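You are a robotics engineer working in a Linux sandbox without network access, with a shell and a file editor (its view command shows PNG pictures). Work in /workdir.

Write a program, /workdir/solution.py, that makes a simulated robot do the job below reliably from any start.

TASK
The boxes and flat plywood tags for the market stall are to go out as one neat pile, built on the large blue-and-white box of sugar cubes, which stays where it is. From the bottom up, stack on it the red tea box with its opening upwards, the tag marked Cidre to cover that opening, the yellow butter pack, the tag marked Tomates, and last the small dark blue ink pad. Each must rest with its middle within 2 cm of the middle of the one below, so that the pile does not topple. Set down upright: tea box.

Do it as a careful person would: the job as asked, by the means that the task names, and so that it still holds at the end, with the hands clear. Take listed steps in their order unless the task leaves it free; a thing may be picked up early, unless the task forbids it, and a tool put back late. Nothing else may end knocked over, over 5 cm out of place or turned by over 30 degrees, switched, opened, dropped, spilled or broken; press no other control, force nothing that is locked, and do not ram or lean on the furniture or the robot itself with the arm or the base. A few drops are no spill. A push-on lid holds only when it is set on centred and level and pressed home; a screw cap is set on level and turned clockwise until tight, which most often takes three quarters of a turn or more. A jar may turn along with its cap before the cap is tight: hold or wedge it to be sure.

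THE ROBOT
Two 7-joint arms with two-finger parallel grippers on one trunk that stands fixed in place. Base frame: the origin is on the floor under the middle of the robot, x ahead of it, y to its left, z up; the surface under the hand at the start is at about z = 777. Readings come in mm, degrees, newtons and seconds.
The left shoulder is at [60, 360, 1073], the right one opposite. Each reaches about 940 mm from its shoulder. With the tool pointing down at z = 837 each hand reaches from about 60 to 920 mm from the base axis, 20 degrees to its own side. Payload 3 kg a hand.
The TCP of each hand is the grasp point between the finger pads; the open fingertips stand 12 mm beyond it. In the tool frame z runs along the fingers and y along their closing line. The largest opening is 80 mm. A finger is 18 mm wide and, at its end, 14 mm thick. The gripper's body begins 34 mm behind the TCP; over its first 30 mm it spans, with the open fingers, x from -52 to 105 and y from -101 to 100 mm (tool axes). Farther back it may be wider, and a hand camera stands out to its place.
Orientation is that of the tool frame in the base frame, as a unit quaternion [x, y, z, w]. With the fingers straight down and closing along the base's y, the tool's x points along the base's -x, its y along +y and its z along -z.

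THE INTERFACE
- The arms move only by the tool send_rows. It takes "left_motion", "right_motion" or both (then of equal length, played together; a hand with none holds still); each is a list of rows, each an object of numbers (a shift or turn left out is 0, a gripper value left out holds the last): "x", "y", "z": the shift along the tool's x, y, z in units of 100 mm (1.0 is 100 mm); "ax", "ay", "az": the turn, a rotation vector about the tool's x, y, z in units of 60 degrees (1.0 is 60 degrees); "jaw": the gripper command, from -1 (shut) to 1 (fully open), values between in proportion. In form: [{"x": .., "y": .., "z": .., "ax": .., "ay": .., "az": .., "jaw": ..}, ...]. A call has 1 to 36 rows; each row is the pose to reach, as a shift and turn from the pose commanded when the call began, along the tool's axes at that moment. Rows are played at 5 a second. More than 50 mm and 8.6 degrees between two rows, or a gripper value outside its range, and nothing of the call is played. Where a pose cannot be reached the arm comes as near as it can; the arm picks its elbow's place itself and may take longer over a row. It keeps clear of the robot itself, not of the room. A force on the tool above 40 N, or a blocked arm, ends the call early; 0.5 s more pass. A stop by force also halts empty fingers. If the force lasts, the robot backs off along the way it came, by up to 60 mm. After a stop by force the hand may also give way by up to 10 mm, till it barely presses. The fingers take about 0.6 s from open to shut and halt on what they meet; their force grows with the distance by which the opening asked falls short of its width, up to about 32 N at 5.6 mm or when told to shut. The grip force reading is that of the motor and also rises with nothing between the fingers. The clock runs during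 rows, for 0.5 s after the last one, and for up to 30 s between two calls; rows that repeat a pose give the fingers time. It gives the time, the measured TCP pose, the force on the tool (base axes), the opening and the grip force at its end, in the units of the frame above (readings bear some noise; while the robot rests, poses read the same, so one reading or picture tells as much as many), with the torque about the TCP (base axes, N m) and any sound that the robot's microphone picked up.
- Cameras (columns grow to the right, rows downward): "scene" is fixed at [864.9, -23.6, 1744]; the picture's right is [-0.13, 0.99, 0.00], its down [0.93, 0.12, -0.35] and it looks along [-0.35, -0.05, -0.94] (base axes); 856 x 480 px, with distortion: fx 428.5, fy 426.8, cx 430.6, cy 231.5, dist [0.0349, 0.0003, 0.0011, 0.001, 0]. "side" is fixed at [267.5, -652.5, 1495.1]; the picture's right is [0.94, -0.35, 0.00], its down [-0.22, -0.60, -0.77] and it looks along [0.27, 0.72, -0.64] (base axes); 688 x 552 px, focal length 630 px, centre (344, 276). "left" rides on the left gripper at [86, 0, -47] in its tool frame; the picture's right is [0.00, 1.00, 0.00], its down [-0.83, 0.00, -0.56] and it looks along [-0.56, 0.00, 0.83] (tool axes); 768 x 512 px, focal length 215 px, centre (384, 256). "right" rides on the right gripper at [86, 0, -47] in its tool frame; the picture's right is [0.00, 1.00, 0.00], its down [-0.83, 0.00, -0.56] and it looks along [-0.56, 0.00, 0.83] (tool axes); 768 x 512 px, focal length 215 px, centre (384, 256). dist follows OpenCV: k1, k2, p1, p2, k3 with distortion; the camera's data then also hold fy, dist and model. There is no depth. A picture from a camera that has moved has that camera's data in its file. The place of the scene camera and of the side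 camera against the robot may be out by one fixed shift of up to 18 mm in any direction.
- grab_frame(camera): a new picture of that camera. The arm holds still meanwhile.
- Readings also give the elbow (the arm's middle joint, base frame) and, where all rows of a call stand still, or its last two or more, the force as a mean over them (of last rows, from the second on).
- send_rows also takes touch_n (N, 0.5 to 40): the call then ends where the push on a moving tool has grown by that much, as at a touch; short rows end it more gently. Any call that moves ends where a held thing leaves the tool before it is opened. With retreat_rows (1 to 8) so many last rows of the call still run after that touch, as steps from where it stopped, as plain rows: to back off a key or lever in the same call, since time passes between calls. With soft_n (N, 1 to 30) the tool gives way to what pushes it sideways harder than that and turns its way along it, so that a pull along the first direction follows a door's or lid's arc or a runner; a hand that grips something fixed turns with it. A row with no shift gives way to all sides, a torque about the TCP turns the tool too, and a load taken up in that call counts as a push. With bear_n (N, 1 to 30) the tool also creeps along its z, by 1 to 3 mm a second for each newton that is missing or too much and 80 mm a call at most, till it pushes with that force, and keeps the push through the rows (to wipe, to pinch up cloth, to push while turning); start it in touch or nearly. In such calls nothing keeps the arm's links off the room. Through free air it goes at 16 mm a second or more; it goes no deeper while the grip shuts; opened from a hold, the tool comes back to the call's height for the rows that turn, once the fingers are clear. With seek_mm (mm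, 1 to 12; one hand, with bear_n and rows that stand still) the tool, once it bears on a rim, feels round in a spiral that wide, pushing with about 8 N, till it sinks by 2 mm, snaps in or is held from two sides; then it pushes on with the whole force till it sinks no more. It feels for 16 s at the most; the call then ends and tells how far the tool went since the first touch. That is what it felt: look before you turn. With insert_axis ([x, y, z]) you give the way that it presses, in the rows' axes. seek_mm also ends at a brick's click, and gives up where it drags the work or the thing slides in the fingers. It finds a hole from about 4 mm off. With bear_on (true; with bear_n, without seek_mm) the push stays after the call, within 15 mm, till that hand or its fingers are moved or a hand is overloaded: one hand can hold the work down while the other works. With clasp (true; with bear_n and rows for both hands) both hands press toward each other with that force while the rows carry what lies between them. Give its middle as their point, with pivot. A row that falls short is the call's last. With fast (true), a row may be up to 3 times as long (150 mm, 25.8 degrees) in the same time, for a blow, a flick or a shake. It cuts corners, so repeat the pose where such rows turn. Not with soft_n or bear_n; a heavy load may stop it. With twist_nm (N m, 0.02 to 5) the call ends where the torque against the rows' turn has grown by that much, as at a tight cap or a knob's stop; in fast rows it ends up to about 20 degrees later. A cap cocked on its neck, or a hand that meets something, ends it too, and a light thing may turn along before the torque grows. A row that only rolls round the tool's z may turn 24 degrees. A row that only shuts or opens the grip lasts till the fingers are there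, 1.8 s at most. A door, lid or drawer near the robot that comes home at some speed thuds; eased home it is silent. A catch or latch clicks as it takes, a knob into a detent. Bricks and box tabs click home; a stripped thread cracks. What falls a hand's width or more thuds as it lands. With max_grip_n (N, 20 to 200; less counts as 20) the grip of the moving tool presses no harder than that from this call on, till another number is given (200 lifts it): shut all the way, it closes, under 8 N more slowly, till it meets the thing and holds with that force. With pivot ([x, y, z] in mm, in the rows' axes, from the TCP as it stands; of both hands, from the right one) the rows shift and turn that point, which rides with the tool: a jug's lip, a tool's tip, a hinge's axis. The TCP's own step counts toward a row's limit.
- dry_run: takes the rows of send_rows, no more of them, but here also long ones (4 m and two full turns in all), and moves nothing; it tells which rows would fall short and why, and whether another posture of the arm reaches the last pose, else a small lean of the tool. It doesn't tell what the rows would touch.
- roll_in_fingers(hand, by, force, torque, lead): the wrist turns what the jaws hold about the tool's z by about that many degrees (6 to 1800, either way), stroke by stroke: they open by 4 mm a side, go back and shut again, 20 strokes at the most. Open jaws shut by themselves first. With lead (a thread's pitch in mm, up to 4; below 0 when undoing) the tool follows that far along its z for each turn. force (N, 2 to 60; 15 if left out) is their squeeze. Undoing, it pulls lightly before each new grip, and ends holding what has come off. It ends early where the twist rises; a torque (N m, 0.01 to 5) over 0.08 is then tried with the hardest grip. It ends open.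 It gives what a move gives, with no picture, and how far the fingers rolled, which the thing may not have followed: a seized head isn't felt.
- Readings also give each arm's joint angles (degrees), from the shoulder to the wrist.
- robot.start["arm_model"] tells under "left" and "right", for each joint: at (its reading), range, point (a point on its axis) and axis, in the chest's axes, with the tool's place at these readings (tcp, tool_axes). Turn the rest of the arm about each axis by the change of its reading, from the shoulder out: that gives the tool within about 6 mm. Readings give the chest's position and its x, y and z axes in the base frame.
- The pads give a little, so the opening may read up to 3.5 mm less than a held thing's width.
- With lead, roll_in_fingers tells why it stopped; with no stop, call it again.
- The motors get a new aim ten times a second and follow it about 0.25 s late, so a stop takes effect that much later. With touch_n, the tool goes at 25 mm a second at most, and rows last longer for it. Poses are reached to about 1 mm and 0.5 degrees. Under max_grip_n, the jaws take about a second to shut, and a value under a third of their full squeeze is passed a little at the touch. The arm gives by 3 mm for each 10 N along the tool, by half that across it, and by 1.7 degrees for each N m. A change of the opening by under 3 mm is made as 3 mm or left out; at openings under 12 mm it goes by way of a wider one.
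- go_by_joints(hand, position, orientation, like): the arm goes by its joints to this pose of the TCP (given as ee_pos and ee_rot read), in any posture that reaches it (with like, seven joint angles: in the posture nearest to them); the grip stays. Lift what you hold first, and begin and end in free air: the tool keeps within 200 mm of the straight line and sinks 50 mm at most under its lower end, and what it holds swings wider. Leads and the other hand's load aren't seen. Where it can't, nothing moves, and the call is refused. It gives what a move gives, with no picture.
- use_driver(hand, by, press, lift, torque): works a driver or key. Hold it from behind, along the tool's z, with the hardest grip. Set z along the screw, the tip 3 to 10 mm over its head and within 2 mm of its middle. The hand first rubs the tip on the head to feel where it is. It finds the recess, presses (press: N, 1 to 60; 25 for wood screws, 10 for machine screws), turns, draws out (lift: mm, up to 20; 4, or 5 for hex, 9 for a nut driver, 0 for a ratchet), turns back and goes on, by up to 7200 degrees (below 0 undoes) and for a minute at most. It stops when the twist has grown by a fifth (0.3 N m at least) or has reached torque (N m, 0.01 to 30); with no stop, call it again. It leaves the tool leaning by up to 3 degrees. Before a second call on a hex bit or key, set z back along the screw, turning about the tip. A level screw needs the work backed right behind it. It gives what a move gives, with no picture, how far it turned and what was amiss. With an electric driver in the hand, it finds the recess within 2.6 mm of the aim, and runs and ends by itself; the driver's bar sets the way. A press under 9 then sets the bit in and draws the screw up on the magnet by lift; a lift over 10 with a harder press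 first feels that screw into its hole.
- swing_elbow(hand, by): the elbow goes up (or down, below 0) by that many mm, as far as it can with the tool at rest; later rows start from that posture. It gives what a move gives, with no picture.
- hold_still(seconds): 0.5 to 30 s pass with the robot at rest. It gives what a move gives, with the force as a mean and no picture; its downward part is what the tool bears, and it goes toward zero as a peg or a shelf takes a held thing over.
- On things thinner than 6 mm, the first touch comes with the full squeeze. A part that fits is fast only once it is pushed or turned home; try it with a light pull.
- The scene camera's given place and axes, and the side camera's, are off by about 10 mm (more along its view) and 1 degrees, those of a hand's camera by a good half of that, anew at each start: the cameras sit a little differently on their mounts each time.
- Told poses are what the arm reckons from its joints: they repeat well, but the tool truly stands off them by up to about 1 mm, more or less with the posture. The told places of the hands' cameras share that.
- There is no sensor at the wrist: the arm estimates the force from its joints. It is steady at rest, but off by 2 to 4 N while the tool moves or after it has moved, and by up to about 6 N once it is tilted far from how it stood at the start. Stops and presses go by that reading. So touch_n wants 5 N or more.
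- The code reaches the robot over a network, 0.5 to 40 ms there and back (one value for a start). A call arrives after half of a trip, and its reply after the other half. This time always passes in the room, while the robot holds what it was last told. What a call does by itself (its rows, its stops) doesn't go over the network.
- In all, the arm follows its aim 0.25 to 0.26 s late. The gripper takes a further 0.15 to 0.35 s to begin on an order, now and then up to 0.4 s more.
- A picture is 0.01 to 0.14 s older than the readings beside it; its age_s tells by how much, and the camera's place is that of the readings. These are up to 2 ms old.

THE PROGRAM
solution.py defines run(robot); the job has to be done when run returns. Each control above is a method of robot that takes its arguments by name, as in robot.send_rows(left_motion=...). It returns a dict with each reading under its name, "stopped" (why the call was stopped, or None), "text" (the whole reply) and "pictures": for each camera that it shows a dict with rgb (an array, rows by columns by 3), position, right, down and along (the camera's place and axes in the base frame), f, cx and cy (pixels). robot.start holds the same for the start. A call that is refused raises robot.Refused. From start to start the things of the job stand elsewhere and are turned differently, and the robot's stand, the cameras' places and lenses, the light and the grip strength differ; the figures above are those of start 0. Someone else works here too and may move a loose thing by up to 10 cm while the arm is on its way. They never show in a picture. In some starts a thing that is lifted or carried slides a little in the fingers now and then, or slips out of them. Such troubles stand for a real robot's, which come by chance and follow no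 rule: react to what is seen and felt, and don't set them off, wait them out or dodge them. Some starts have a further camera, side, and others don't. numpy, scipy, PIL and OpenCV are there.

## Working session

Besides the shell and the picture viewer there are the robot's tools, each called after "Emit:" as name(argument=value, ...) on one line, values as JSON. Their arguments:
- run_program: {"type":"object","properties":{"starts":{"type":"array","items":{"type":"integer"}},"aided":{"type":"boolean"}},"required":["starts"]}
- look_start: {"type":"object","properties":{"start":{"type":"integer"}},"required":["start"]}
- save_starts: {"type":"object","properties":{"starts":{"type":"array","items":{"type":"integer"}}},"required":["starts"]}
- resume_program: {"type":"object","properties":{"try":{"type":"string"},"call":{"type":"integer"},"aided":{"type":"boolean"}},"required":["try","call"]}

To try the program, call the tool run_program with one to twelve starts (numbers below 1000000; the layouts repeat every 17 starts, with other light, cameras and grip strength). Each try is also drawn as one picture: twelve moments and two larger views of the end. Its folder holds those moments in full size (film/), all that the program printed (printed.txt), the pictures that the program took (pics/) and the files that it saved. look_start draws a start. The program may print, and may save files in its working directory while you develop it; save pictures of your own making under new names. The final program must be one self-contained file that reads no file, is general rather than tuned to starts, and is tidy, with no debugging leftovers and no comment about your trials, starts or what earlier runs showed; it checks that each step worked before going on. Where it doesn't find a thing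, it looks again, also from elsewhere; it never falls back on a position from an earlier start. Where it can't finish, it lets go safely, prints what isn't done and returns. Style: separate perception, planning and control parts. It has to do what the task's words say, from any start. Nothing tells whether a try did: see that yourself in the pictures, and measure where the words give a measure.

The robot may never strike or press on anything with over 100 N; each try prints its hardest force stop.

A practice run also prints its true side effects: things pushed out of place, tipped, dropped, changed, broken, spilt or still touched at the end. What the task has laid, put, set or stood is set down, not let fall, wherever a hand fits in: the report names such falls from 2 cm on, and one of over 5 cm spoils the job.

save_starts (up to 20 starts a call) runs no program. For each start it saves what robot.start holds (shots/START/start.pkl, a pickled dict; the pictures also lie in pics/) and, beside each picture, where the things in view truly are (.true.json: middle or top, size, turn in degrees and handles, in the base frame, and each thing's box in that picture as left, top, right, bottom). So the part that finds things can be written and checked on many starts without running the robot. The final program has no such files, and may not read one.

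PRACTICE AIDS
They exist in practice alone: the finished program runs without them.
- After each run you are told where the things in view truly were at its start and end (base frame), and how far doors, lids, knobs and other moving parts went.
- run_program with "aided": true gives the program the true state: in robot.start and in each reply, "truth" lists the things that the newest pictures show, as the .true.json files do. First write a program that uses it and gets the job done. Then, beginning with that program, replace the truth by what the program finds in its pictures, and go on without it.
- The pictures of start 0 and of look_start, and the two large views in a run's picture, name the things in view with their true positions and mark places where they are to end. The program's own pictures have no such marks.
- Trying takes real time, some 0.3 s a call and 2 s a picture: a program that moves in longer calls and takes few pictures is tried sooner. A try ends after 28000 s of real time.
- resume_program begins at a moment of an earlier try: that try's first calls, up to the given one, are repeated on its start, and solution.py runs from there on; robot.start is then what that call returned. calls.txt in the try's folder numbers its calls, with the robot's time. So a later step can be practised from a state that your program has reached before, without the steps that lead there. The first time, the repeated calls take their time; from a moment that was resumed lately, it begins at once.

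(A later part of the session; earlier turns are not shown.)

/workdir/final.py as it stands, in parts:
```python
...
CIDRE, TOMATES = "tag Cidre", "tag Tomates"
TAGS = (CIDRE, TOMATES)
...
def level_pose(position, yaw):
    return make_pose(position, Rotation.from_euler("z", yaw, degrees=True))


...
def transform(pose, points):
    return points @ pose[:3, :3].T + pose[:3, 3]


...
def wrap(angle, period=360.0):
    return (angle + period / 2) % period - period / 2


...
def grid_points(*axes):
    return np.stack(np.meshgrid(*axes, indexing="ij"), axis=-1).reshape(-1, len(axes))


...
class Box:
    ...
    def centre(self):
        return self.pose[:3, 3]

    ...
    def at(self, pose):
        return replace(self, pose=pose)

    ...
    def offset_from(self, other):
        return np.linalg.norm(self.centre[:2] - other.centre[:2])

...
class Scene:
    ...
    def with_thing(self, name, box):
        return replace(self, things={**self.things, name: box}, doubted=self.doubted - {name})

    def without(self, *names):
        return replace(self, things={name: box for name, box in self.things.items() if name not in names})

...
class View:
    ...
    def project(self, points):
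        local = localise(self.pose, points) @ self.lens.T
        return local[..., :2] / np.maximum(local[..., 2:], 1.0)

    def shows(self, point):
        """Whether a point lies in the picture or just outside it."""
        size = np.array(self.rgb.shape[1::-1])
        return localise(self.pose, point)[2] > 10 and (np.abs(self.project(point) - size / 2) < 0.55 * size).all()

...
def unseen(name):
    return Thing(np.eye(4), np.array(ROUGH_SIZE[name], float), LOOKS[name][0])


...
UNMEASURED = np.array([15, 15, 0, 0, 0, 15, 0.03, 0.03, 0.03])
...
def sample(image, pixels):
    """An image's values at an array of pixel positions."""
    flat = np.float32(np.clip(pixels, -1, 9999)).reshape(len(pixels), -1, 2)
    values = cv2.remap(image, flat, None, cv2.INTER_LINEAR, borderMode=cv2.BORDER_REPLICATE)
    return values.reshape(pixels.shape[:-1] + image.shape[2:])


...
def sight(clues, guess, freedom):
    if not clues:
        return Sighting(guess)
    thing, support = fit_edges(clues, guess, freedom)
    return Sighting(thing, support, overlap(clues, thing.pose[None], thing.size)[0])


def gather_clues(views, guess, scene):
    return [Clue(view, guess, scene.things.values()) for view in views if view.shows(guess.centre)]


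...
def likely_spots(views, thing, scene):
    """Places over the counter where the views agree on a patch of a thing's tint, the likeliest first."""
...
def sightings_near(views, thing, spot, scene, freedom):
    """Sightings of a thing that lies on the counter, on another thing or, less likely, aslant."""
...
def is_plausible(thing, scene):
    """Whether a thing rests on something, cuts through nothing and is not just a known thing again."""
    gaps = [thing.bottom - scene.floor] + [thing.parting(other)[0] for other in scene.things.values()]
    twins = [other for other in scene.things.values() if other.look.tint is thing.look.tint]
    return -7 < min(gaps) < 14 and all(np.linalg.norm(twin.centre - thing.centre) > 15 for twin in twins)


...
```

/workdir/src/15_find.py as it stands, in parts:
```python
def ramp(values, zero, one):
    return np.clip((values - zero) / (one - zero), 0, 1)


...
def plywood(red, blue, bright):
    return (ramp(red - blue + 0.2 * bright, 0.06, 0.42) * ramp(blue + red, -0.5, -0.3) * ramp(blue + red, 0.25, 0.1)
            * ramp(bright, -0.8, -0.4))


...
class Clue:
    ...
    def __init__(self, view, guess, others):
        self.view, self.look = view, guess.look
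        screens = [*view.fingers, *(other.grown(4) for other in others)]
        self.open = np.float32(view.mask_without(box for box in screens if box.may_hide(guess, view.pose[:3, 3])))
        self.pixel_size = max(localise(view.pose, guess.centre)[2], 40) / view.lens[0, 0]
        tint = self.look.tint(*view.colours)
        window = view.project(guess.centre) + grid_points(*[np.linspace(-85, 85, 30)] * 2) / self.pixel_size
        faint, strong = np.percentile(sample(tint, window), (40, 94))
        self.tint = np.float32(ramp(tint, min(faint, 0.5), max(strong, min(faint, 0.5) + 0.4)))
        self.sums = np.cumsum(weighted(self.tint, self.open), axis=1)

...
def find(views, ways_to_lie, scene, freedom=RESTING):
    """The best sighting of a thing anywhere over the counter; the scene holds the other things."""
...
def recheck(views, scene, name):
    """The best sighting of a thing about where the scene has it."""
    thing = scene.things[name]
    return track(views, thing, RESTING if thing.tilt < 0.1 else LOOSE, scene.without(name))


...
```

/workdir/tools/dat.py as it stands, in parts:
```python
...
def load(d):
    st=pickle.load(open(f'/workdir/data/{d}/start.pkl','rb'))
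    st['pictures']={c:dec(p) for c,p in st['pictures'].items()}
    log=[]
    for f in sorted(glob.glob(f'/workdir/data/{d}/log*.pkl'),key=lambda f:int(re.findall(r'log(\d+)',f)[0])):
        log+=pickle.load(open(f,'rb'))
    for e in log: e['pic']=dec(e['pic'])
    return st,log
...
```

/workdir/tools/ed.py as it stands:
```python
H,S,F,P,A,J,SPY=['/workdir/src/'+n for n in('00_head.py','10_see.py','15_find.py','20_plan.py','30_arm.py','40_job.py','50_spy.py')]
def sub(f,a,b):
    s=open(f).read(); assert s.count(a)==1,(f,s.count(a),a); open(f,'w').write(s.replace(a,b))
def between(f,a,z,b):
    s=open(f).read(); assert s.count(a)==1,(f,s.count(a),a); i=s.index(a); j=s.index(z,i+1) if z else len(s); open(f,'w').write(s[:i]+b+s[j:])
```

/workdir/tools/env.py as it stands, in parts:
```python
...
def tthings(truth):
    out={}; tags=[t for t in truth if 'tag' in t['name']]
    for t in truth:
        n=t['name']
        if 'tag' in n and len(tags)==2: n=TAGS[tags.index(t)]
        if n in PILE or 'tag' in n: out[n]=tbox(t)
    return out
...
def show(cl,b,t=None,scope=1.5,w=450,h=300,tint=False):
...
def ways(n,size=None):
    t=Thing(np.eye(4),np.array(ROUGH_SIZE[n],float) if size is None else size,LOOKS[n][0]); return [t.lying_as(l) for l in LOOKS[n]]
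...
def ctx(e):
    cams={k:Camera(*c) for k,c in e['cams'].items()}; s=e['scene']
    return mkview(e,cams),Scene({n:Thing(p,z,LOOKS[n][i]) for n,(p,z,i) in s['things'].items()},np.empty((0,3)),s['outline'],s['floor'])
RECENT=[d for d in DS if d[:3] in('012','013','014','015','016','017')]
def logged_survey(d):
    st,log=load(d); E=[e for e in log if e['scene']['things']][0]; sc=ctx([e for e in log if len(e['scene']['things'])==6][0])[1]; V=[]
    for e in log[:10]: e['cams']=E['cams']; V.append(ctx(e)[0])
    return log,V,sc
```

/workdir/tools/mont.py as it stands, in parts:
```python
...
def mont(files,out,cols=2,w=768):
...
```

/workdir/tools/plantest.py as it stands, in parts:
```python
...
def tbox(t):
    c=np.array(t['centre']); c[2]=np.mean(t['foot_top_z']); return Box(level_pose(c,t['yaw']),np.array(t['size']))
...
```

```bash
cd /workdir && cat tools/env.py && grep -n 'FIND\|COUNTER\|LETTER' runs/015_start97/printed.txt | head -20
```

```text
exec(open('/workdir/tools/caltest.py').read().replace("__name__=='__main__'","0"))
DS=[d for d in sorted(os.listdir('/workdir/data')) if d!='008_start21' and 'start' in d]
def tthings(truth):
    out={}; tags=[t for t in truth if 'tag' in t['name']]
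    for t in truth:
        n=t['name']
        if 'tag' in n and len(tags)==2: n=TAGS[tags.index(t)]
        if n in PILE or 'tag' in n: out[n]=tbox(t)
    return out
def survey_truth(log):
    T={}
    for e in log:
        if 'survey' in e['note']: T.update({k:v for k,v in tthings(e['truth']).items() if k in PILE})
    return T
def ready(d):
    st,log,cams,P=prep(d); T=survey_truth(log); V=[e['v'] for e in log if 'survey' in e['note']]
    mid=np.mean([b.centre for b in T.values()],0); z=counter_height(P); O=counter_outline(V,mid,z)
    balance_white(V,Grid(O.mean(0)*0+mid[:2],200,5),z)
    return log,V,T,Scene({},np.empty((0,3)),O,z)
def err(b,t):
    e=localise(t.pose,b.centre); return '[%5.1f %5.1f %5.1f] yaw %5.1f tilt %4.1f'%(*e,wrap(b.yaw-t.yaw,180),b.tilt)
def show(cl,b,t=None,scope=1.5,w=450,h=300,tint=False):
    v=cl.view; P=np.clip(v.project(b.corners),0,(768,460)); c=(P.min(0)+P.max(0))/2; k=min(w/(np.ptp(P[:,0])*1.3+9),h/(np.ptp(P[:,1])*1.3+9))
    A=np.array([[k,0,w/2-k*c[0]],[0,k,h/2-k*c[1]]]); f=lambda p:p@A[:,:2].T+A[:,2]
    src=np.uint8(np.clip(v.rgb/v.camera.white*120,0,255))[...,::-1].copy()
    if tint: src=cv2.merge([np.uint8(cl.tint*255)]*2+[np.uint8(255-cl.open*255)])
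    im=cv2.warpAffine(src,A,(w,h),flags=cv2.INTER_CUBIC)
    for bb,col in [(t,(255,255,0)),(b,(0,255,0))]:
        if bb is None: continue
        px=v.project(transform(bb.pose,cl.look.vertices*bb.size)); Q=np.clip(f(px),-9000,9000)
        for i,j in border(cl.look.faces,px)|border(cl.look.tinted_faces,px): cv2.line(im,tuple(np.int32(Q[i]*16)),tuple(np.int32(Q[j]*16)),col,1,cv2.LINE_AA,4)
    _,_,p,s=cl.edges(b,scope)
    for q,w_ in zip(f(p),s): cv2.circle(im,tuple(np.int32(q*16)),28,(255,0,255) if w_>.1 else (0,0,255),-1,cv2.LINE_AA,4)
    return im
def th(n,b): return Thing(b.pose,np.array(b.size,float),LOOKS[n][0])
def ways(n,size=None):
    t=Thing(np.eye(4),np.array(ROUGH_SIZE[n],float) if size is None else size,LOOKS[n][0]); return [t.lying_as(l) for l in LOOKS[n]]
def plot_scene(sc,V,others=(),k=1.9,px=385):
    g=Grid(np.mean([b.centre for b in sc.things.values()],0)+[30,20,0],px*k/2*1.15,k*1.15)
    S=np.array([v.from_above(v.rgb,g,sc.floor+1) for v in V]).astype(np.float32); M=np.array([v.from_above(v.unmasked,g,sc.floor+1) for v in V]); S[M==0]=np.nan
    im=np.uint8(np.clip(np.nan_to_num(np.nanmedian(S,0)),0,255))[...,::-1].copy(); f=lambda p:np.int32(((p[...,:2]-g.origin)/g.step).round())
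    for p in sc.clutter: cv2.circle(im,tuple(f(p)),1,tuple(int(c) for c in JET[int(min((p[2]-sc.floor)*2+30,255))]),-1)
    cv2.polylines(im,[f(sc.outline)],True,(0,255,0))
    for b in sc.things.values(): cv2.polylines(im,[f(b.corners[[0,2,6,4]])],True,(0,255,0))
    for b in others: cv2.polylines(im,[f(b.corners[[0,2,6,4]])],True,(255,255,255))
    return im[:px,:px]
JET=cv2.applyColorMap(np.arange(256,dtype=np.uint8)[None],cv2.COLORMAP_JET)[0]
def cached(d):
    import pickle
    C=pickle.load(open('/workdir/data/cache.pkl','rb'))[d]
    L=pickle.load(open(f'/workdir/data/{d}/log0.pkl','rb')); cams={k:Camera(*c) for k,c in C['cams'].items()}
    L=[e for e in L if 'survey' in e['note'] and e['cam'] in SIDES]
    for e in L: e['pic']=dec(e['pic'])
    V=[mkview(e,cams) for e in L]
    O={}
    for e in L:
        for t in e['truth']:
            if 'size' in t and any(k in t['name'] for k in('peg','stamp','ashtray')): O[(t['name'],)+tuple(np.round(np.array(t['centre'])/15))]=tbox(t)
    return V,Scene({n:Thing(p,s,LOOKS[n][0]) for n,(p,s) in C['things'].items()},np.empty((0,3)),C['outline'],C['floor']),O
def ctx(e):
    cams={k:Camera(*c) for k,c in e['cams'].items()}; s=e['scene']
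    return mkview(e,cams),Scene({n:Thing(p,z,LOOKS[n][i]) for n,(p,z,i) in s['things'].items()},np.empty((0,3)),s['outline'],s['floor'])
RECENT=[d for d in DS if d[:3] in('012','013','014','015','016','017')]
def logged_survey(d):
    st,log=load(d); E=[e for e in log if e['scene']['things']][0]; sc=ctx([e for e in log if len(e['scene']['things'])==6][0])[1]; V=[]
    for e in log[:10]: e['cams']=E['cams']; V.append(ctx(e)[0])
    return log,V,sc
13:  COUNTER 10 views 787.9 [788.0] 3.8s
14:  FIND #32 sugar box 10 views sup 0.91 ov 0.67 merit 1.38 at [537. 370. 814.] yaw 173 tilt 0 err [-0.4 -0.1 -0.5] 0.0 ttilt 0 [167. 109.  53.] 0.3s
15:  FIND #32 tea box 10 views sup 0.90 ov 0.77 merit 1.44 at [574. 824. 826.] yaw 5 tilt 0 err [ 0.5  1.8 -1.1] -0.9 ttilt 0 [139.  66.  76.] 0.2s
16:  FIND #32 butter pack 10 views sup 0.90 ov 0.79 merit 1.46 at [574. 233. 808.] yaw -174 tilt 0 err [-0.3  0.3 -0.5] -0.1 ttilt 0 [98. 59. 39.] 0.3s
17:  FIND #32 ink pad 10 views sup 0.95 ov 0.82 merit 1.52 at [246. 299. 795.] yaw 6 tilt 0 err [ 0.5 -0.1 -0.2] -0.3 ttilt 0 [87. 58. 14.] 0.2s
18:  FIND #32 tag Cidre 10 views sup 0.93 ov 0.68 merit 1.40 at [333. 492. 789.] yaw -175 tilt 0 err [-1.3 -1.4 -0.1] -0.9 ttilt 0 [97. 69.  3.] 0.5s
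19:  FIND #32 tag Cidre 10 views sup 0.59 ov 0.62 merit 1.02 at [257. 204. 789.] yaw 95 tilt 0 err [-15.3 -15.7  -0.1] 89.3 ttilt 0 BIGERR [102.  70.   3.] 2.6s
20:  LETTER 4.398386674365813 [333. 492. 789.]
21:  LETTER 1.0164925850221103 [257. 204. 789.]
841:  FIND #1006 tag Cidre 5 views sup 0.87 ov 0.61 merit 1.30 at [363. 229. 789.] yaw 7 tilt 0 err [ 0.5 -1.6 -0.1] -0.5 ttilt 0 [102.  70.   3.] 1.6s
871:  FIND #1040 tag Cidre 5 views sup 0.84 ov 0.63 merit 1.28 at [537. 368. 922.] yaw -7 tilt 1 err [ 1.7 -1.2  0. ] -0.5 ttilt 0 [102.  70.   3.] 1.7s
```

```bash
cd /workdir && cat > /tmp/t1.py <<'E'
exec(open('/workdir/tools/env.py').read())
log,V,sc=logged_survey('015_start97')
T=tthings(log[3]['truth']); 
b=sc.things[CIDRE]; print(b.centre,b.yaw)
cl=gather_clues(V,b,sc.without(CIDRE))
t=b.at(level_pose((271,221,789),6))
print(sight(cl,t,UNMEASURED))
ims=[show(c,b,t,w=300,h=220) for c in cl[:8]]+[show(c,b,t,w=300,h=220,tint=True) for c in cl[:8]]
mont(ims,'/workdir/viz/a.png',4,300)
s2=sc.without(CIDRE)
for spot in likely_spots(V,unseen(CIDRE),s2)[:4]:
    print(spot)
    for s in sightings_near(V,unseen(CIDRE),spot,s2,UNMEASURED): print('  ',s.thing.centre.round(),round(s.thing.yaw),round(s.thing.tilt),s.support,s.overlap,is_plausible(s.thing,s2))
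E
python3 /tmp/t1.py
```

```text
[257.38831295 203.752313   789.44632204] 95.2673007356957
Sighting(thing=Thing(pose=array([[  0.99564466,  -0.09322934,   0.        , 270.29273829],
       [  0.09322934,   0.99564466,   0.        , 221.87925677],
       [  0.        ,   0.        ,   1.        , 789.00089615],
       [  0.        ,   0.        ,   0.        ,   1.        ]]), size=array([99.71182856, 69.68145588,  2.99964384]), look=Look(tint=<function plywood at 0x7f270a6e0720>, rings=((1, 1, -0.5), (1, 1, 0.5)), bare=(), axes=(0, 1, 2))), support=np.float64(0.44923857868020306), overlap=np.float64(0.5669829074617141))
[261.37860107 189.54284668 789.44739627]
   [257. 204. 789.] 95 0 0.5909090909090909 0.6196886664992813 True
   [258. 203. 791.] 94 2 0.48981233243967826 0.6196671678917453 True
[315.37860107 489.54284668 789.44739627]
   [333. 492. 789.] -175 0 0.9251968503937008 0.675867122420231 False
   [335. 490. 792.] 5 0 0.8224852071005917 0.674960752052141 False
   [332. 491. 790.] -175 3 0.7488372093023256 0.6680164882677341 False
[315.37860107 735.54284668 789.44739627]
   [295. 750. 789.] 20 0 0.4365079365079365 0.3876870549753435 True
   [307. 718. 798.] 21 28 0.43218884120171674 0.5982375833228873 False
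[717.37860107 441.54284668 801.44739627]
   [741. 460. 789.] 94 0 0.17194570135746606 0.5442483234442188 True
   [699. 436. 807.] -17 17 0.005494505494505489 0.5757775013813902 True
```

View /workdir/viz/a.png

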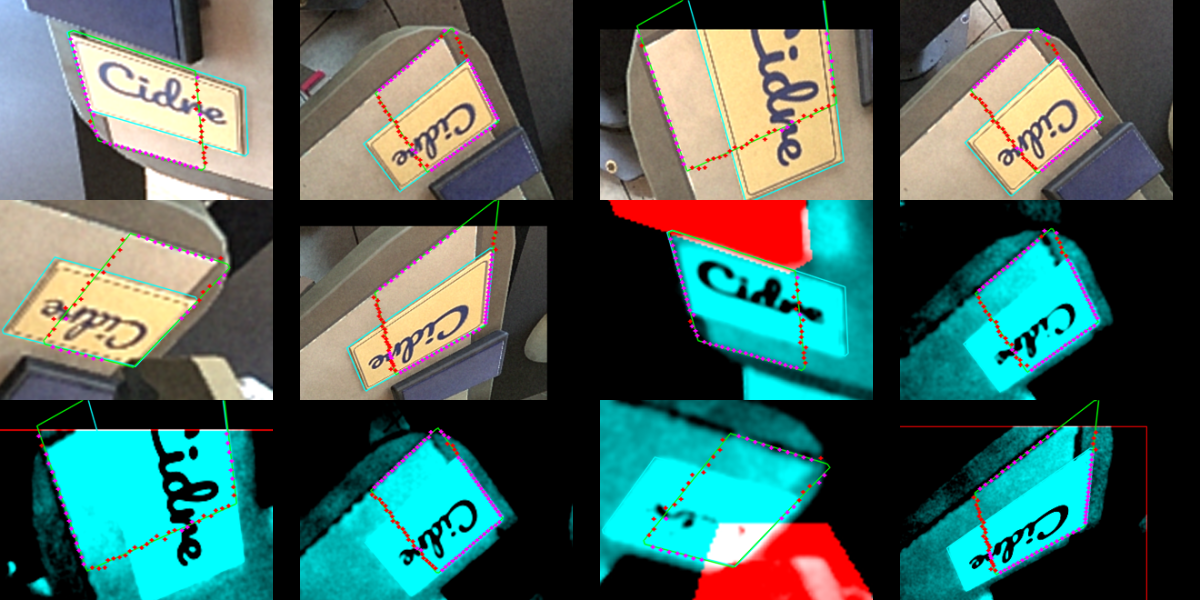

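```bash
cd /workdir && ls tools data && cat tools/caltest.py | head -40
```

```text
data:
004_start0
004_start1
004_start16
004_start6
007_start20
007_start22
007_start23
007_start29
008_start21
008_start24
008_start25
008_start26
008_start27
008_start28
008_start30
008_start37
008_start39
008_start46
009_start0
009_start21
009_start24
009_start46
012_start24
012_start51
012_start52
012_start53
012_start54
012_start55
012_start56
012_start57
012_start59
013_start58
013_start60
013_start61
013_start62
013_start63
013_start64
013_start65
013_start66
013_start67
013_start69
013_start72
013_start74
014_start67
014_start69
014_start75
014_start76
014_start77
014_start78
014_start79
014_start80
014_start81
014_start82
014_start83
014_start85
015_start86
015_start87
015_start88
015_start89
015_start90
015_start91
015_start92
015_start93
015_start94
015_start95
015_start96
015_start97
cache.pkl
hand.pkl
scenes.pkl

tools:
belowtest.py
build.sh
caltest.py
centre.py
cluttest.py
cluttest2.py
cluttest3.py
dat.py
ed.py
env.py
ev.py
expbase.py
findtest.py
fittest.py
keep.sh
layouts.py
mc.py
mkcache.py
mkscenes.py
mont.py
plantest.py
showfail.py
stamp.py
sum.sh
summ.py
tracktest.py
import sys,time; sys.path.insert(0,'/workdir/tools')
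from dat import *; from mont import mont
exec(open('src/00_head.py').read()+open('src/10_see.py').read()+open('src/15_find.py').read())
np.set_printoptions(suppress=True,linewidth=160)
def mkview(e,cams):
    r=e['read']; c=e['cam']
    return View(e['pic'],cams[c],make_pose(r[c+'_ee_pos'],Rotation.from_quat(r[c+'_ee_rot'])),r[c+'_grip_width'])
def tbox(t):
    c=np.array(t['centre']); c[2]=np.mean(t['foot_top_z']); return Box(level_pose(c,t['yaw']),np.array(t['size']))
def draw(im,v,b,col,k=1):
    P=v.project(b.corners)
    for i in range(8):
        for j in(1,2,4):
            if not i&j and abs(P).max()<3000: cv2.line(im,tuple(np.int32(((P[i]+.5)*k-.5)*16)),tuple(np.int32(((P[i|j]+.5)*k-.5)*16)),col,1,cv2.LINE_AA,4)
if __name__=='__main__':
  ims=[]
  for d in sys.argv[1:]:
    st,log=load(d); cams={s:Camera(np.eye(4),np.ones(3)) for s in SIDES}
    S=[e for e in log if 'survey' in e['note']]
    views=[mkview(e,cams) for e in S]
    T=[t for t in st['truth'] if 'size' in t and any(k in t['name'] for k in('tag','box','butter','ink'))]
    mid=np.mean([t['centre'] for t in T],0); z=T[0]['foot_top_z'][0]
    t0=time.time(); P=calibrate(views,mid,777.); print(d,time.time()-t0,len(P),'z hist',np.histogram(P[:,2]-z,np.arange(-5.5,7))[0])
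    im=views[0].rgb[...,::-1].copy(); im[views[0].unmasked()==0]//=2
    for p in views[0].project(P[abs(P[:,2]-z)<2.5]): cv2.circle(im,tuple(np.int32(p)),2,(0,255,0),-1)
    ims.append(im)
    e=[e for e in log if e['note']=='tag Tomates:hover'][0]; v=mkview(e,cams); im=v.rgb[...,::-1].copy(); im[v.unmasked()==0]//=2
    for t in e['truth']:
        if 'size' in t: draw(im,v,tbox(t),(0,255,0))
    ims.append(im)
  mont(ims,'viz/m.png',2,768)
import os
def prep(d):
    st,log=load(d); cams={s:Camera(np.eye(4),np.ones(3)) for s in SIDES}
    log=[e for e in log if e['cam'] in SIDES]
    for e in log: e['v']=mkview(e,cams)
    f=f'/workdir/data/{d}/cal.pkl'
    T=[t for e in log[:10] for t in e['truth'] if 'size' in t and any(k in t['name'] for k in('tag','box','butter','ink'))]
    if not os.path.exists(f):
        P=calibrate([e['v'] for e in log if 'survey' in e['note']],np.mean([t['centre'] for t in T],0),777.)
```

```bash
cd /workdir && cat > tools/tagcache.py <<'E'
exec(open('/workdir/tools/env.py').read())
import pickle
# cases: (start, kind, entries, name, true thing, scene)
out=[]
for d in RECENT:
    st,log=load(d)
    E=[e for e in log if e['scene']['things']][0]
    full=[e for e in log if len(e['scene']['things'])==6][0]
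    for e in log[:10]: e['cams']=E['cams']
    rows=[]
    for i,e in enumerate(log):
        v,sc=ctx(e)
        for t in e['truth']:
            if 'tag' in t['name'] and t['tilt']<2 and v.shows(np.array(t['centre'])):
                b=tbox(t); r,bl,br=v.colours; w=r-bl+0.2*br
                ins=transform(b.pose,grid_points(np.linspace(-.45,.45,20),np.linspace(-.45,.45,14),(0.5,))*b.size)
                ring=grid_points(np.linspace(-.62,.62,24),np.linspace(-.66,.66,20),(-0.5,)); ring=ring[np.abs(ring[:,:2]).max(1)>.57]
                ring=transform(b.pose,ring*b.size)
                if b.bottom>sc.floor+25 and sc.things: continue
                pi,pr=v.project(ins),v.project(ring)
                mi,mr=sample(v.unmasked,pi)>0,sample(v.unmasked,pr)>0
                if mi.mean()>.7 and mr.mean()>.6 and i<25: rows.append((np.percentile(sample(w,pi)[mi],60),np.percentile(sample(w,pr)[mr],60)))
    rows=np.array(rows); print(d,len(rows),'tag',np.percentile(rows[:,0],(5,50,95)).round(2),'ring',np.percentile(rows[:,1],(5,50,95)).round(2),'diff',np.percentile(rows[:,0]-rows[:,1],(5,50,95)).round(2),flush=True)
E
python3 tools/tagcache.py
```

```text
012_start24 23 tag [0.31 0.35 0.43] ring [0.01 0.06 0.14] diff [0.24 0.29 0.33]
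012_start51 26 tag [0.3  0.34 0.42] ring [-0.03  0.08  0.2 ] diff [0.21 0.27 0.34]
012_start52 24 tag [0.33 0.37 0.42] ring [0.03 0.06 0.1 ] diff [0.27 0.31 0.34]
012_start53 30 tag [0.35 0.4  0.44] ring [-0.    0.09  0.18] diff [0.23 0.3  0.37]
012_start54 32 tag [0.41 0.49 0.92] ring [0.07 0.18 0.78] diff [-0.    0.32  0.37]
012_start55 27 tag [0.23 0.33 0.42] ring [0.02 0.07 0.14] diff [0.17 0.28 0.32]
012_start56 23 tag [0.33 0.38 0.45] ring [-0.04  0.04  0.15] diff [0.28 0.34 0.4 ]
012_start57 34 tag [0.25 0.37 0.5 ] ring [-0.02  0.08  0.18] diff [0.23 0.29 0.33]
012_start59 31 tag [0.3  0.35 0.4 ] ring [-0.    0.06  0.1 ] diff [0.28 0.29 0.33]
013_start58 29 tag [0.34 0.39 0.5 ] ring [0.04 0.09 0.12] diff [0.27 0.31 0.4 ]
013_start60 26 tag [0.33 0.38 0.41] ring [0.03 0.1  0.17] diff [0.25 0.29 0.32]
013_start61 21 tag [0.36 0.46 0.58] ring [0.04 0.15 0.3 ] diff [0.24 0.31 0.37]
013_start62 22 tag [0.32 0.42 0.53] ring [-0.    0.1   0.26] diff [0.21 0.31 0.35]
013_start63 21 tag [0.31 0.42 0.45] ring [0.04 0.12 0.17] diff [0.25 0.29 0.39]
013_start64 17 tag [0.25 0.29 0.33] ring [-0.02  0.01  0.05] diff [0.24 0.29 0.31]
013_start65 24 tag [0.34 0.42 0.47] ring [0.02 0.1  0.17] diff [0.25 0.3  0.36]
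013_start66 25 tag [0.29 0.4  0.46] ring [-0.01  0.06  0.14] diff [0.27 0.32 0.37]
013_start67 25 tag [0.43 0.46 0.59] ring [0.07 0.11 0.25] diff [0.32 0.35 0.38]
013_start69 28 tag [0.38 0.41 0.44] ring [-0.01  0.08  0.15] diff [0.26 0.33 0.42]
013_start72 28 tag [0.22 0.35 0.48] ring [0.03 0.07 0.18] diff [0.17 0.29 0.34]
013_start74 40 tag [0.31 0.39 0.44] ring [0.02 0.08 0.14] diff [0.27 0.3  0.33]
014_start67 42 tag [0.37 0.43 0.49] ring [0.05 0.08 0.14] diff [0.29 0.36 0.39]
014_start69 28 tag [0.37 0.42 0.45] ring [0.   0.11 0.21] diff [0.24 0.32 0.42]
014_start75 42 tag [0.46 0.51 0.59] ring [0.1  0.16 0.21] diff [0.29 0.37 0.42]
014_start76 39 tag [0.26 0.35 0.4 ] ring [-0.01  0.08  0.12] diff [0.24 0.28 0.32]
014_start77 37 tag [0.34 0.39 0.49] ring [0.04 0.06 0.14] diff [0.29 0.32 0.37]
014_start78 30 tag [0.37 0.45 0.51] ring [0.13 0.2  0.3 ] diff [0.16 0.24 0.27]
014_start79 40 tag [0.3  0.39 0.45] ring [0.02 0.07 0.13] diff [0.26 0.31 0.35]
014_start80 29 tag [0.37 0.48 0.54] ring [0.07 0.15 0.2 ] diff [0.25 0.32 0.38]
014_start81 34 tag [0.24 0.26 0.3 ] ring [-0.04 -0.01  0.03] diff [0.23 0.28 0.3 ]
014_start82 40 tag [0.32 0.38 0.46] ring [0.01 0.08 0.18] diff [0.26 0.31 0.33]
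014_start83 34 tag [0.32 0.41 0.49] ring [0.02 0.08 0.18] diff [0.28 0.32 0.36]
014_start85 35 tag [0.24 0.41 0.45] ring [-0.03  0.13  0.16] diff [0.2  0.3  0.36]
015_start86 29 tag [0.33 0.37 0.4 ] ring [0.02 0.06 0.11] diff [0.23 0.31 0.35]
015_start87 40 tag [0.34 0.44 0.5 ] ring [0.06 0.15 0.27] diff [0.19 0.27 0.35]
015_start88 37 tag [0.2  0.37 0.45] ring [-0.03  0.1   0.16] diff [0.22 0.28 0.36]
015_start89 41 tag [0.25 0.36 0.43] ring [0.02 0.07 0.16] diff [0.18 0.29 0.33]
015_start90 44 tag [0.3  0.38 0.41] ring [0.1  0.15 0.21] diff [0.14 0.22 0.26]
015_start91 48 tag [0.33 0.37 0.41] ring [0.03 0.07 0.11] diff [0.28 0.3  0.32]
015_start92 43 tag [0.29 0.35 0.43] ring [0.01 0.08 0.13] diff [0.23 0.27 0.32]
015_start93 39 tag [0.26 0.31 0.35] ring [0.   0.03 0.06] diff [0.24 0.28 0.3 ]
015_start94 37 tag [0.25 0.31 0.38] ring [0.02 0.06 0.13] diff [0.21 0.26 0.29]
015_start95 29 tag [0.29 0.36 0.49] ring [0.03 0.08 0.21] diff [0.19 0.26 0.28]
015_start96 40 tag [0.31 0.35 0.4 ] ring [0.01 0.04 0.08] diff [0.27 0.32 0.34]
015_start97 29 tag [0.43 0.48 0.67] ring [0.17 0.23 0.35] diff [0.2  0.26 0.34]
```

```bash
cd /workdir && cp -r src src_bak4 && cat > tools/tagtest.py <<'E'
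exec(open('/workdir/tools/env.py').read())
import pickle
tag=sys.argv[1]; part=int(sys.argv[2])
if tag=='old': exec(open('/workdir/src_bak4/15_find.py').read())
R={}
for d in RECENT[part::2]:
    log,V,sc=logged_survey(d)
    T=[]
    for e in log[:10]:
        for t in e['truth']:
            if 'tag' in t['name'] and not any(np.linalg.norm(tbox(t).centre-u.centre)<5 for u in T): T.append(tbox(t))
    s=sc.without(*TAGS); F=[]
    for n in TAGS:
        r=find(V,ways(n),s,UNMEASURED); t=min(T,key=lambda t:t.offset_from(r.thing))
        F.append((r.merit,t.offset_from(r.thing),abs(wrap(t.yaw-r.thing.yaw,180)))); s=s.with_thing(n,r.thing)
    ghost=find(V,ways(CIDRE),s,UNMEASURED)
    S=[]
    for e in log[10:]:
        if any(k in e['note'] for k in('reach_for',':attempt')) and 'tag' in e['note'] and 'look_ar' not in e['note']:
            v,s=ctx(e); n=e['note'].split(':')[0]
            if n not in s.things: continue
            TT=[tbox(t) for t in e['truth'] if 'tag' in t['name'] and t['tilt']<2 and tbox(t).offset_from(s.things[n])<6 and abs(tbox(t).centre[2]-s.things[n].centre[2])<6]
            if not TT: continue
            r=recheck([v],s,n); S.append((r.merit,TT[0].offset_from(r.thing),e['n']))
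    R[d]=(F,ghost.merit,S); S=np.array(S)
    print(d,np.round(F,2).tolist(),'ghost %.2f'%ghost.merit,'single n',len(S),'min merit %.2f max err %.1f'%(S[:,0].min(),S[:,1].max()),flush=True)
pickle.dump(R,open(f'/tmp/tag_{tag}_{part}.pkl','wb'))
E
python3 - <<'E'
exec(open('/workdir/tools/ed.py').read())
sub(F,'''    return (ramp(red - blue + 0.2 * bright, 0.06, 0.42) * ramp(blue + red, -0.5, -0.3) * ramp(blue + red, 0.25, 0.1)
            * ramp(bright, -0.8, -0.4))
''','''    """About 1 in white light, and up to 2 in warm light, which tints the counter too."""
    return (2 * ramp(red - blue + 0.2 * bright, 0.06, 0.78) * ramp(blue + red, -0.5, -0.3)
            * ramp(blue + red, 0.25, 0.1) * ramp(bright, -0.8, -0.4))
''')
sub(F,'''        window = view.project(guess.centre) + grid_points(*[np.linspace(-85, 85, 30)] * 2) / self.pixel_size
        faint, strong = np.percentile(sample(tint, window), (40, 94))
        self.tint = np.float32(ramp(tint, min(faint, 0.5), max(strong, min(faint, 0.5) + 0.4)))
''','''        window = grid_points(*[np.linspace(-1, 1, 30)] * 2) / self.pixel_size
        inside, around = (sample(tint, view.project(guess.centre) + radius * window) for radius in (35, 85))
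        faint, strong = np.minimum(np.percentile(around, (40, 94)), (0.5, 1.0))
        strong = max(strong, faint + 0.4, np.percentile(inside, 75))
        self.tint = np.float32(ramp(tint, max(faint, strong - 1), strong))
''')
E
(OMP_NUM_THREADS=1 python3 tools/tagtest.py old 0 > /tmp/o0.txt 2>&1; OMP_NUM_THREADS=1 python3 tools/tagtest.py new 0 > /tmp/n0.txt 2>&1) & (OMP_NUM_THREADS=1 python3 tools/tagtest.py old 1 > /tmp/o1.txt 2>&1; OMP_NUM_THREADS=1 python3 tools/tagtest.py new 1 > /tmp/n1.txt 2>&1); wait; cat /tmp/o?.txt /tmp/n?.txt | sort -s -k1,1
```

```text
012_start24 [[1.45, 1.02, 0.45], [1.43, 1.58, 0.43]] ghost 0.83 single n 8 min merit 1.14 max err 1.6
012_start24 [[1.44, 1.01, 0.43], [1.43, 1.61, 0.43]] ghost 0.91 single n 8 min merit 1.14 max err 1.1
012_start51 [[1.45, 3.32, 0.46], [1.37, 2.78, 0.22]] ghost 0.80 single n 10 min merit 1.06 max err 1.2
012_start51 [[1.44, 3.32, 0.45], [1.37, 2.78, 0.22]] ghost 0.79 single n 10 min merit 1.06 max err 1.2
012_start52 [[1.45, 0.56, 0.51], [1.38, 1.57, 0.29]] ghost 0.73 single n 6 min merit 1.13 max err 1.4
012_start52 [[1.42, 0.58, 0.49], [1.38, 1.57, 0.29]] ghost 0.68 single n 6 min merit 1.07 max err 1.4
012_start53 [[1.5, 2.4, 0.06], [1.39, 2.77, 0.16]] ghost 0.78 single n 10 min merit 1.12 max err 2.1
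012_start53 [[1.49, 2.38, 0.06], [1.38, 2.79, 0.16]] ghost 0.76 single n 10 min merit 1.12 max err 2.1
012_start54 [[1.54, 0.38, 0.04], [1.5, 0.78, 0.08]] ghost 0.80 single n 6 min merit 1.31 max err 1.3
012_start54 [[1.5, 0.64, 0.0], [1.47, 0.96, 0.07]] ghost 0.70 single n 6 min merit 1.39 max err 1.3
012_start55 [[1.43, 2.06, 0.49], [1.45, 1.72, 0.47]] ghost 0.90 single n 6 min merit 1.00 max err 1.5
012_start55 [[1.41, 2.11, 0.47], [1.44, 1.73, 0.44]] ghost 0.67 single n 6 min merit 1.01 max err 1.5
012_start56 [[1.48, 1.51, 0.26], [1.4, 1.12, 0.18]] ghost 0.88 single n 8 min merit 1.21 max err 2.1
012_start56 [[1.48, 1.54, 0.25], [1.4, 1.23, 0.18]] ghost 0.84 single n 8 min merit 1.24 max err 2.1
012_start57 [[1.49, 2.35, 0.28], [1.42, 2.49, 0.44]] ghost 0.94 single n 6 min merit 1.19 max err 2.1
012_start57 [[1.4, 2.52, 0.43], [1.48, 2.38, 0.28]] ghost 0.74 single n 6 min merit 1.22 max err 2.1
012_start59 [[1.5, 2.16, 0.11], [1.49, 0.96, 0.04]] ghost 0.83 single n 6 min merit 1.14 max err 1.1
012_start59 [[1.49, 2.15, 0.11], [1.49, 0.96, 0.04]] ghost 0.75 single n 6 min merit 1.15 max err 1.1
013_start58 [[1.49, 1.48, 0.53], [1.45, 1.56, 0.58]] ghost 0.75 single n 6 min merit 1.43 max err 2.3
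013_start58 [[1.46, 1.54, 0.56], [1.44, 1.62, 0.58]] ghost 0.81 single n 6 min merit 1.41 max err 2.3
013_start60 [[1.45, 1.75, 0.03], [1.44, 2.77, 0.03]] ghost 0.79 single n 5 min merit 1.10 max err 1.9
013_start60 [[1.44, 1.76, 0.04], [1.44, 2.77, 0.03]] ghost 0.79 single n 5 min merit 1.10 max err 1.9
013_start61 [[1.42, 1.65, 0.79], [1.34, 1.54, 0.56]] ghost 0.96 single n 9 min merit 1.12 max err 2.2
013_start61 [[1.42, 1.83, 0.73], [1.3, 2.04, 0.55]] ghost 0.86 single n 9 min merit 1.11 max err 2.2
013_start62 [[1.48, 1.25, 0.37], [1.4, 1.19, 0.38]] ghost 0.99 single n 7 min merit 1.33 max err 1.3
013_start62 [[1.38, 1.31, 0.36], [1.48, 1.25, 0.37]] ghost 1.00 single n 7 min merit 1.34 max err 1.3
013_start63 [[1.34, 2.73, 0.78], [1.46, 3.07, 0.55]] ghost 0.53 single n 9 min merit 0.97 max err 2.8
013_start63 [[1.46, 3.06, 0.53], [1.3, 2.72, 0.77]] ghost 0.57 single n 9 min merit 0.97 max err 2.8
013_start64 [[1.44, 2.56, 0.13], [1.31, 3.4, 0.33]] ghost 0.56 single n 6 min merit 1.14 max err 2.5
013_start64 [[1.44, 2.55, 0.14], [1.31, 3.4, 0.34]] ghost 0.53 single n 6 min merit 1.32 max err 2.5
013_start65 [[1.51, 2.15, 0.08], [1.44, 2.45, 0.09]] ghost 0.71 single n 8 min merit 1.13 max err 1.4
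013_start65 [[1.43, 2.49, 0.09], [1.5, 2.16, 0.08]] ghost 0.69 single n 8 min merit 1.11 max err 1.5
013_start66 [[1.49, 2.66, 0.38], [1.46, 1.18, 0.06]] ghost 0.70 single n 6 min merit 0.97 max err 1.6
013_start66 [[1.45, 2.68, 0.33], [1.45, 1.17, 0.05]] ghost 0.69 single n 6 min merit 0.99 max err 1.6
013_start67 [[1.52, 0.85, 0.23], [1.49, 0.85, 0.07]] ghost 0.80 single n 6 min merit 1.40 max err 5.3
013_start67 [[1.49, 0.93, 0.21], [1.47, 1.05, 0.06]] ghost 0.84 single n 6 min merit 1.33 max err 5.2
013_start69 [[1.45, 1.04, 0.18], [1.43, 0.5, 0.45]] ghost 0.50 single n 6 min merit 1.34 max err 2.0
013_start69 [[1.44, 1.03, 0.14], [1.42, 0.49, 0.45]] ghost 0.50 single n 6 min merit 1.33 max err 2.0
013_start72 [[1.44, 1.05, 0.5], [1.42, 0.83, 0.32]] ghost 0.71 single n 6 min merit 1.10 max err 1.2
013_start72 [[1.42, 1.03, 0.46], [1.42, 0.83, 0.32]] ghost 0.73 single n 6 min merit 1.29 max err 1.2
013_start74 [[1.5, 2.5, 0.11], [1.44, 1.97, 0.05]] ghost 0.78 single n 6 min merit 0.91 max err 2.3
013_start74 [[1.49, 2.51, 0.1], [1.43, 1.97, 0.06]] ghost 0.74 single n 6 min merit 0.91 max err 2.5
014_start67 [[1.5, 2.19, 0.12], [1.48, 2.15, 0.15]] ghost 0.81 single n 8 min merit 1.17 max err 12.2
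014_start67 [[1.47, 2.32, 0.1], [1.47, 2.24, 0.16]] ghost 0.70 single n 8 min merit 1.14 max err 12.1
014_start69 [[1.53, 1.05, 0.3], [1.4, 0.46, 0.36]] ghost 1.05 single n 6 min merit 1.17 max err 2.3
014_start69 [[1.5, 1.07, 0.26], [1.4, 0.44, 0.37]] ghost 1.01 single n 6 min merit 1.16 max err 2.1
014_start75 [[1.51, 1.26, 0.09], [1.49, 2.4, 0.04]] ghost 0.80 single n 6 min merit 1.41 max err 1.0
014_start75 [[1.49, 2.17, 0.03], [1.46, 2.47, 0.05]] ghost 0.74 single n 6 min merit 1.19 max err 0.9
014_start76 [[1.44, 1.98, 0.54], [1.42, 1.41, 0.41]] ghost 0.83 single n 6 min merit 1.37 max err 2.1
014_start76 [[1.43, 1.99, 0.54], [1.42, 1.41, 0.42]] ghost 0.83 single n 6 min merit 1.36 max err 2.1
014_start77 [[1.5, 1.7, 0.13], [1.48, 2.01, 0.2]] ghost 0.74 single n 10 min merit 1.09 max err 2.1
014_start77 [[1.49, 2.12, 0.14], [1.47, 1.74, 0.28]] ghost 0.63 single n 10 min merit 1.09 max err 2.1
014_start78 [[1.35, 1.97, 0.36], [1.32, 1.99, 0.74]] ghost 0.89 single n 12 min merit 1.11 max err 3.4
014_start78 [[1.36, 1.95, 0.37], [1.27, 2.14, 0.73]] ghost 0.81 single n 12 min merit 1.11 max err 3.4
014_start79 [[1.43, 1.22, 0.33], [1.47, 1.99, 0.38]] ghost 0.90 single n 12 min merit 1.42 max err 1.8
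014_start79 [[1.43, 1.26, 0.32], [1.47, 1.99, 0.38]] ghost 0.92 single n 12 min merit 1.40 max err 1.8
014_start80 [[1.37, 2.28, 0.35], [1.38, 1.68, 0.58]] ghost 0.47 single n 8 min merit 1.28 max err 1.5
014_start80 [[1.41, 1.68, 0.59], [1.3, 2.67, 0.37]] ghost 0.49 single n 8 min merit 1.25 max err 1.5
014_start81 [[1.45, 1.62, 0.02], [1.4, 2.4, 0.16]] ghost 0.75 single n 6 min merit 1.35 max err 1.5
014_start81 [[1.45, 1.62, 0.02], [1.4, 2.4, 0.16]] ghost 0.46 single n 6 min merit 1.35 max err 1.5
014_start82 [[1.47, 2.11, 0.18], [1.53, 1.83, 0.17]] ghost 0.72 single n 6 min merit 1.42 max err 1.6
014_start82 [[1.45, 2.16, 0.19], [1.53, 1.84, 0.17]] ghost 0.79 single n 6 min merit 1.40 max err 1.6
014_start83 [[1.4, 0.89, 0.03], [1.44, 1.88, 0.13]] ghost 0.79 single n 6 min merit 1.30 max err 1.4
014_start83 [[1.44, 1.9, 0.14], [1.26, 0.87, 0.1]] ghost 0.64 single n 6 min merit 1.29 max err 1.4
014_start85 [[1.46, 3.01, 0.62], [1.39, 2.24, 0.51]] ghost 0.80 single n 6 min merit 1.32 max err 1.4
014_start85 [[1.45, 2.98, 0.64], [1.39, 2.24, 0.5]] ghost 0.75 single n 6 min merit 1.31 max err 1.5
015_start86 [[1.42, 2.03, 0.58], [1.35, 1.46, 0.25]] ghost 0.57 single n 6 min merit 1.44 max err 1.9
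015_start86 [[1.4, 2.04, 0.58], [1.34, 1.49, 0.25]] ghost 0.74 single n 6 min merit 1.41 max err 1.9
015_start87 [[1.46, 2.42, 0.24], [1.36, 1.11, 0.16]] ghost 0.76 single n 6 min merit 1.19 max err 1.3
015_start87 [[1.44, 2.42, 0.26], [1.34, 1.14, 0.16]] ghost 0.82 single n 6 min merit 1.19 max err 1.3
015_start88 [[1.49, 1.97, 0.1], [1.47, 2.46, 0.03]] ghost 0.67 single n 6 min merit 1.35 max err 1.2
015_start88 [[1.49, 2.02, 0.09], [1.46, 2.47, 0.03]] ghost 0.67 single n 6 min merit 1.32 max err 1.3
015_start89 [[1.42, 1.99, 0.5], [1.41, 1.33, 0.6]] ghost 0.68 single n 6 min merit 1.28 max err 2.3
015_start89 [[1.39, 2.08, 0.53], [1.4, 1.32, 0.61]] ghost 0.66 single n 6 min merit 1.26 max err 2.3
015_start90 [[1.45, 3.13, 0.05], [1.36, 2.29, 0.05]] ghost 0.94 single n 8 min merit 1.36 max err 2.7
015_start90 [[1.45, 3.13, 0.05], [1.35, 2.29, 0.04]] ghost 0.92 single n 8 min merit 1.36 max err 2.7
015_start91 [[1.51, 1.18, 0.04], [1.46, 1.33, 0.0]] ghost 0.63 single n 6 min merit 0.93 max err 1.8
015_start91 [[1.51, 1.18, 0.04], [1.46, 1.34, 0.01]] ghost 0.76 single n 6 min merit 0.93 max err 1.9
015_start92 [[1.45, 1.03, 0.0], [1.42, 2.2, 0.01]] ghost 0.76 single n 7 min merit 1.14 max err 2.0
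015_start92 [[1.44, 1.04, 0.01], [1.42, 2.22, 0.01]] ghost 0.90 single n 7 min merit 1.13 max err 2.0
015_start93 [[1.45, 2.69, 0.14], [1.42, 2.18, 0.13]] ghost 0.78 single n 6 min merit 1.31 max err 1.7
015_start93 [[1.44, 2.69, 0.14], [1.42, 2.2, 0.12]] ghost 0.78 single n 6 min merit 1.33 max err 1.7
015_start94 [[1.45, 3.38, 0.4], [1.41, 2.81, 0.31]] ghost 0.65 single n 8 min merit 1.03 max err 2.1
015_start94 [[1.44, 3.38, 0.39], [1.41, 2.84, 0.31]] ghost 0.65 single n 8 min merit 1.02 max err 2.1
015_start95 [[1.41, 0.93, 0.49], [1.44, 0.14, 0.47]] ghost 0.68 single n 9 min merit 1.36 max err 1.2
015_start95 [[1.4, 1.15, 0.55], [1.43, 0.13, 0.48]] ghost 0.81 single n 9 min merit 1.34 max err 1.2
015_start96 [[1.47, 1.65, 0.44], [1.5, 1.15, 0.43]] ghost 0.86 single n 8 min merit 1.32 max err 2.6
015_start96 [[1.47, 1.73, 0.46], [1.5, 1.15, 0.43]] ghost 0.70 single n 8 min merit 1.31 max err 2.6
015_start97 [[1.4, 1.91, 0.89], [1.02, 21.97, 89.27]] ghost 0.71 single n 5 min merit 1.23 max err 2.4
015_start97 [[1.39, 0.77, 0.79], [1.32, 1.84, 0.92]] ghost 0.81 single n 5 min merit 1.18 max err 2.4
```

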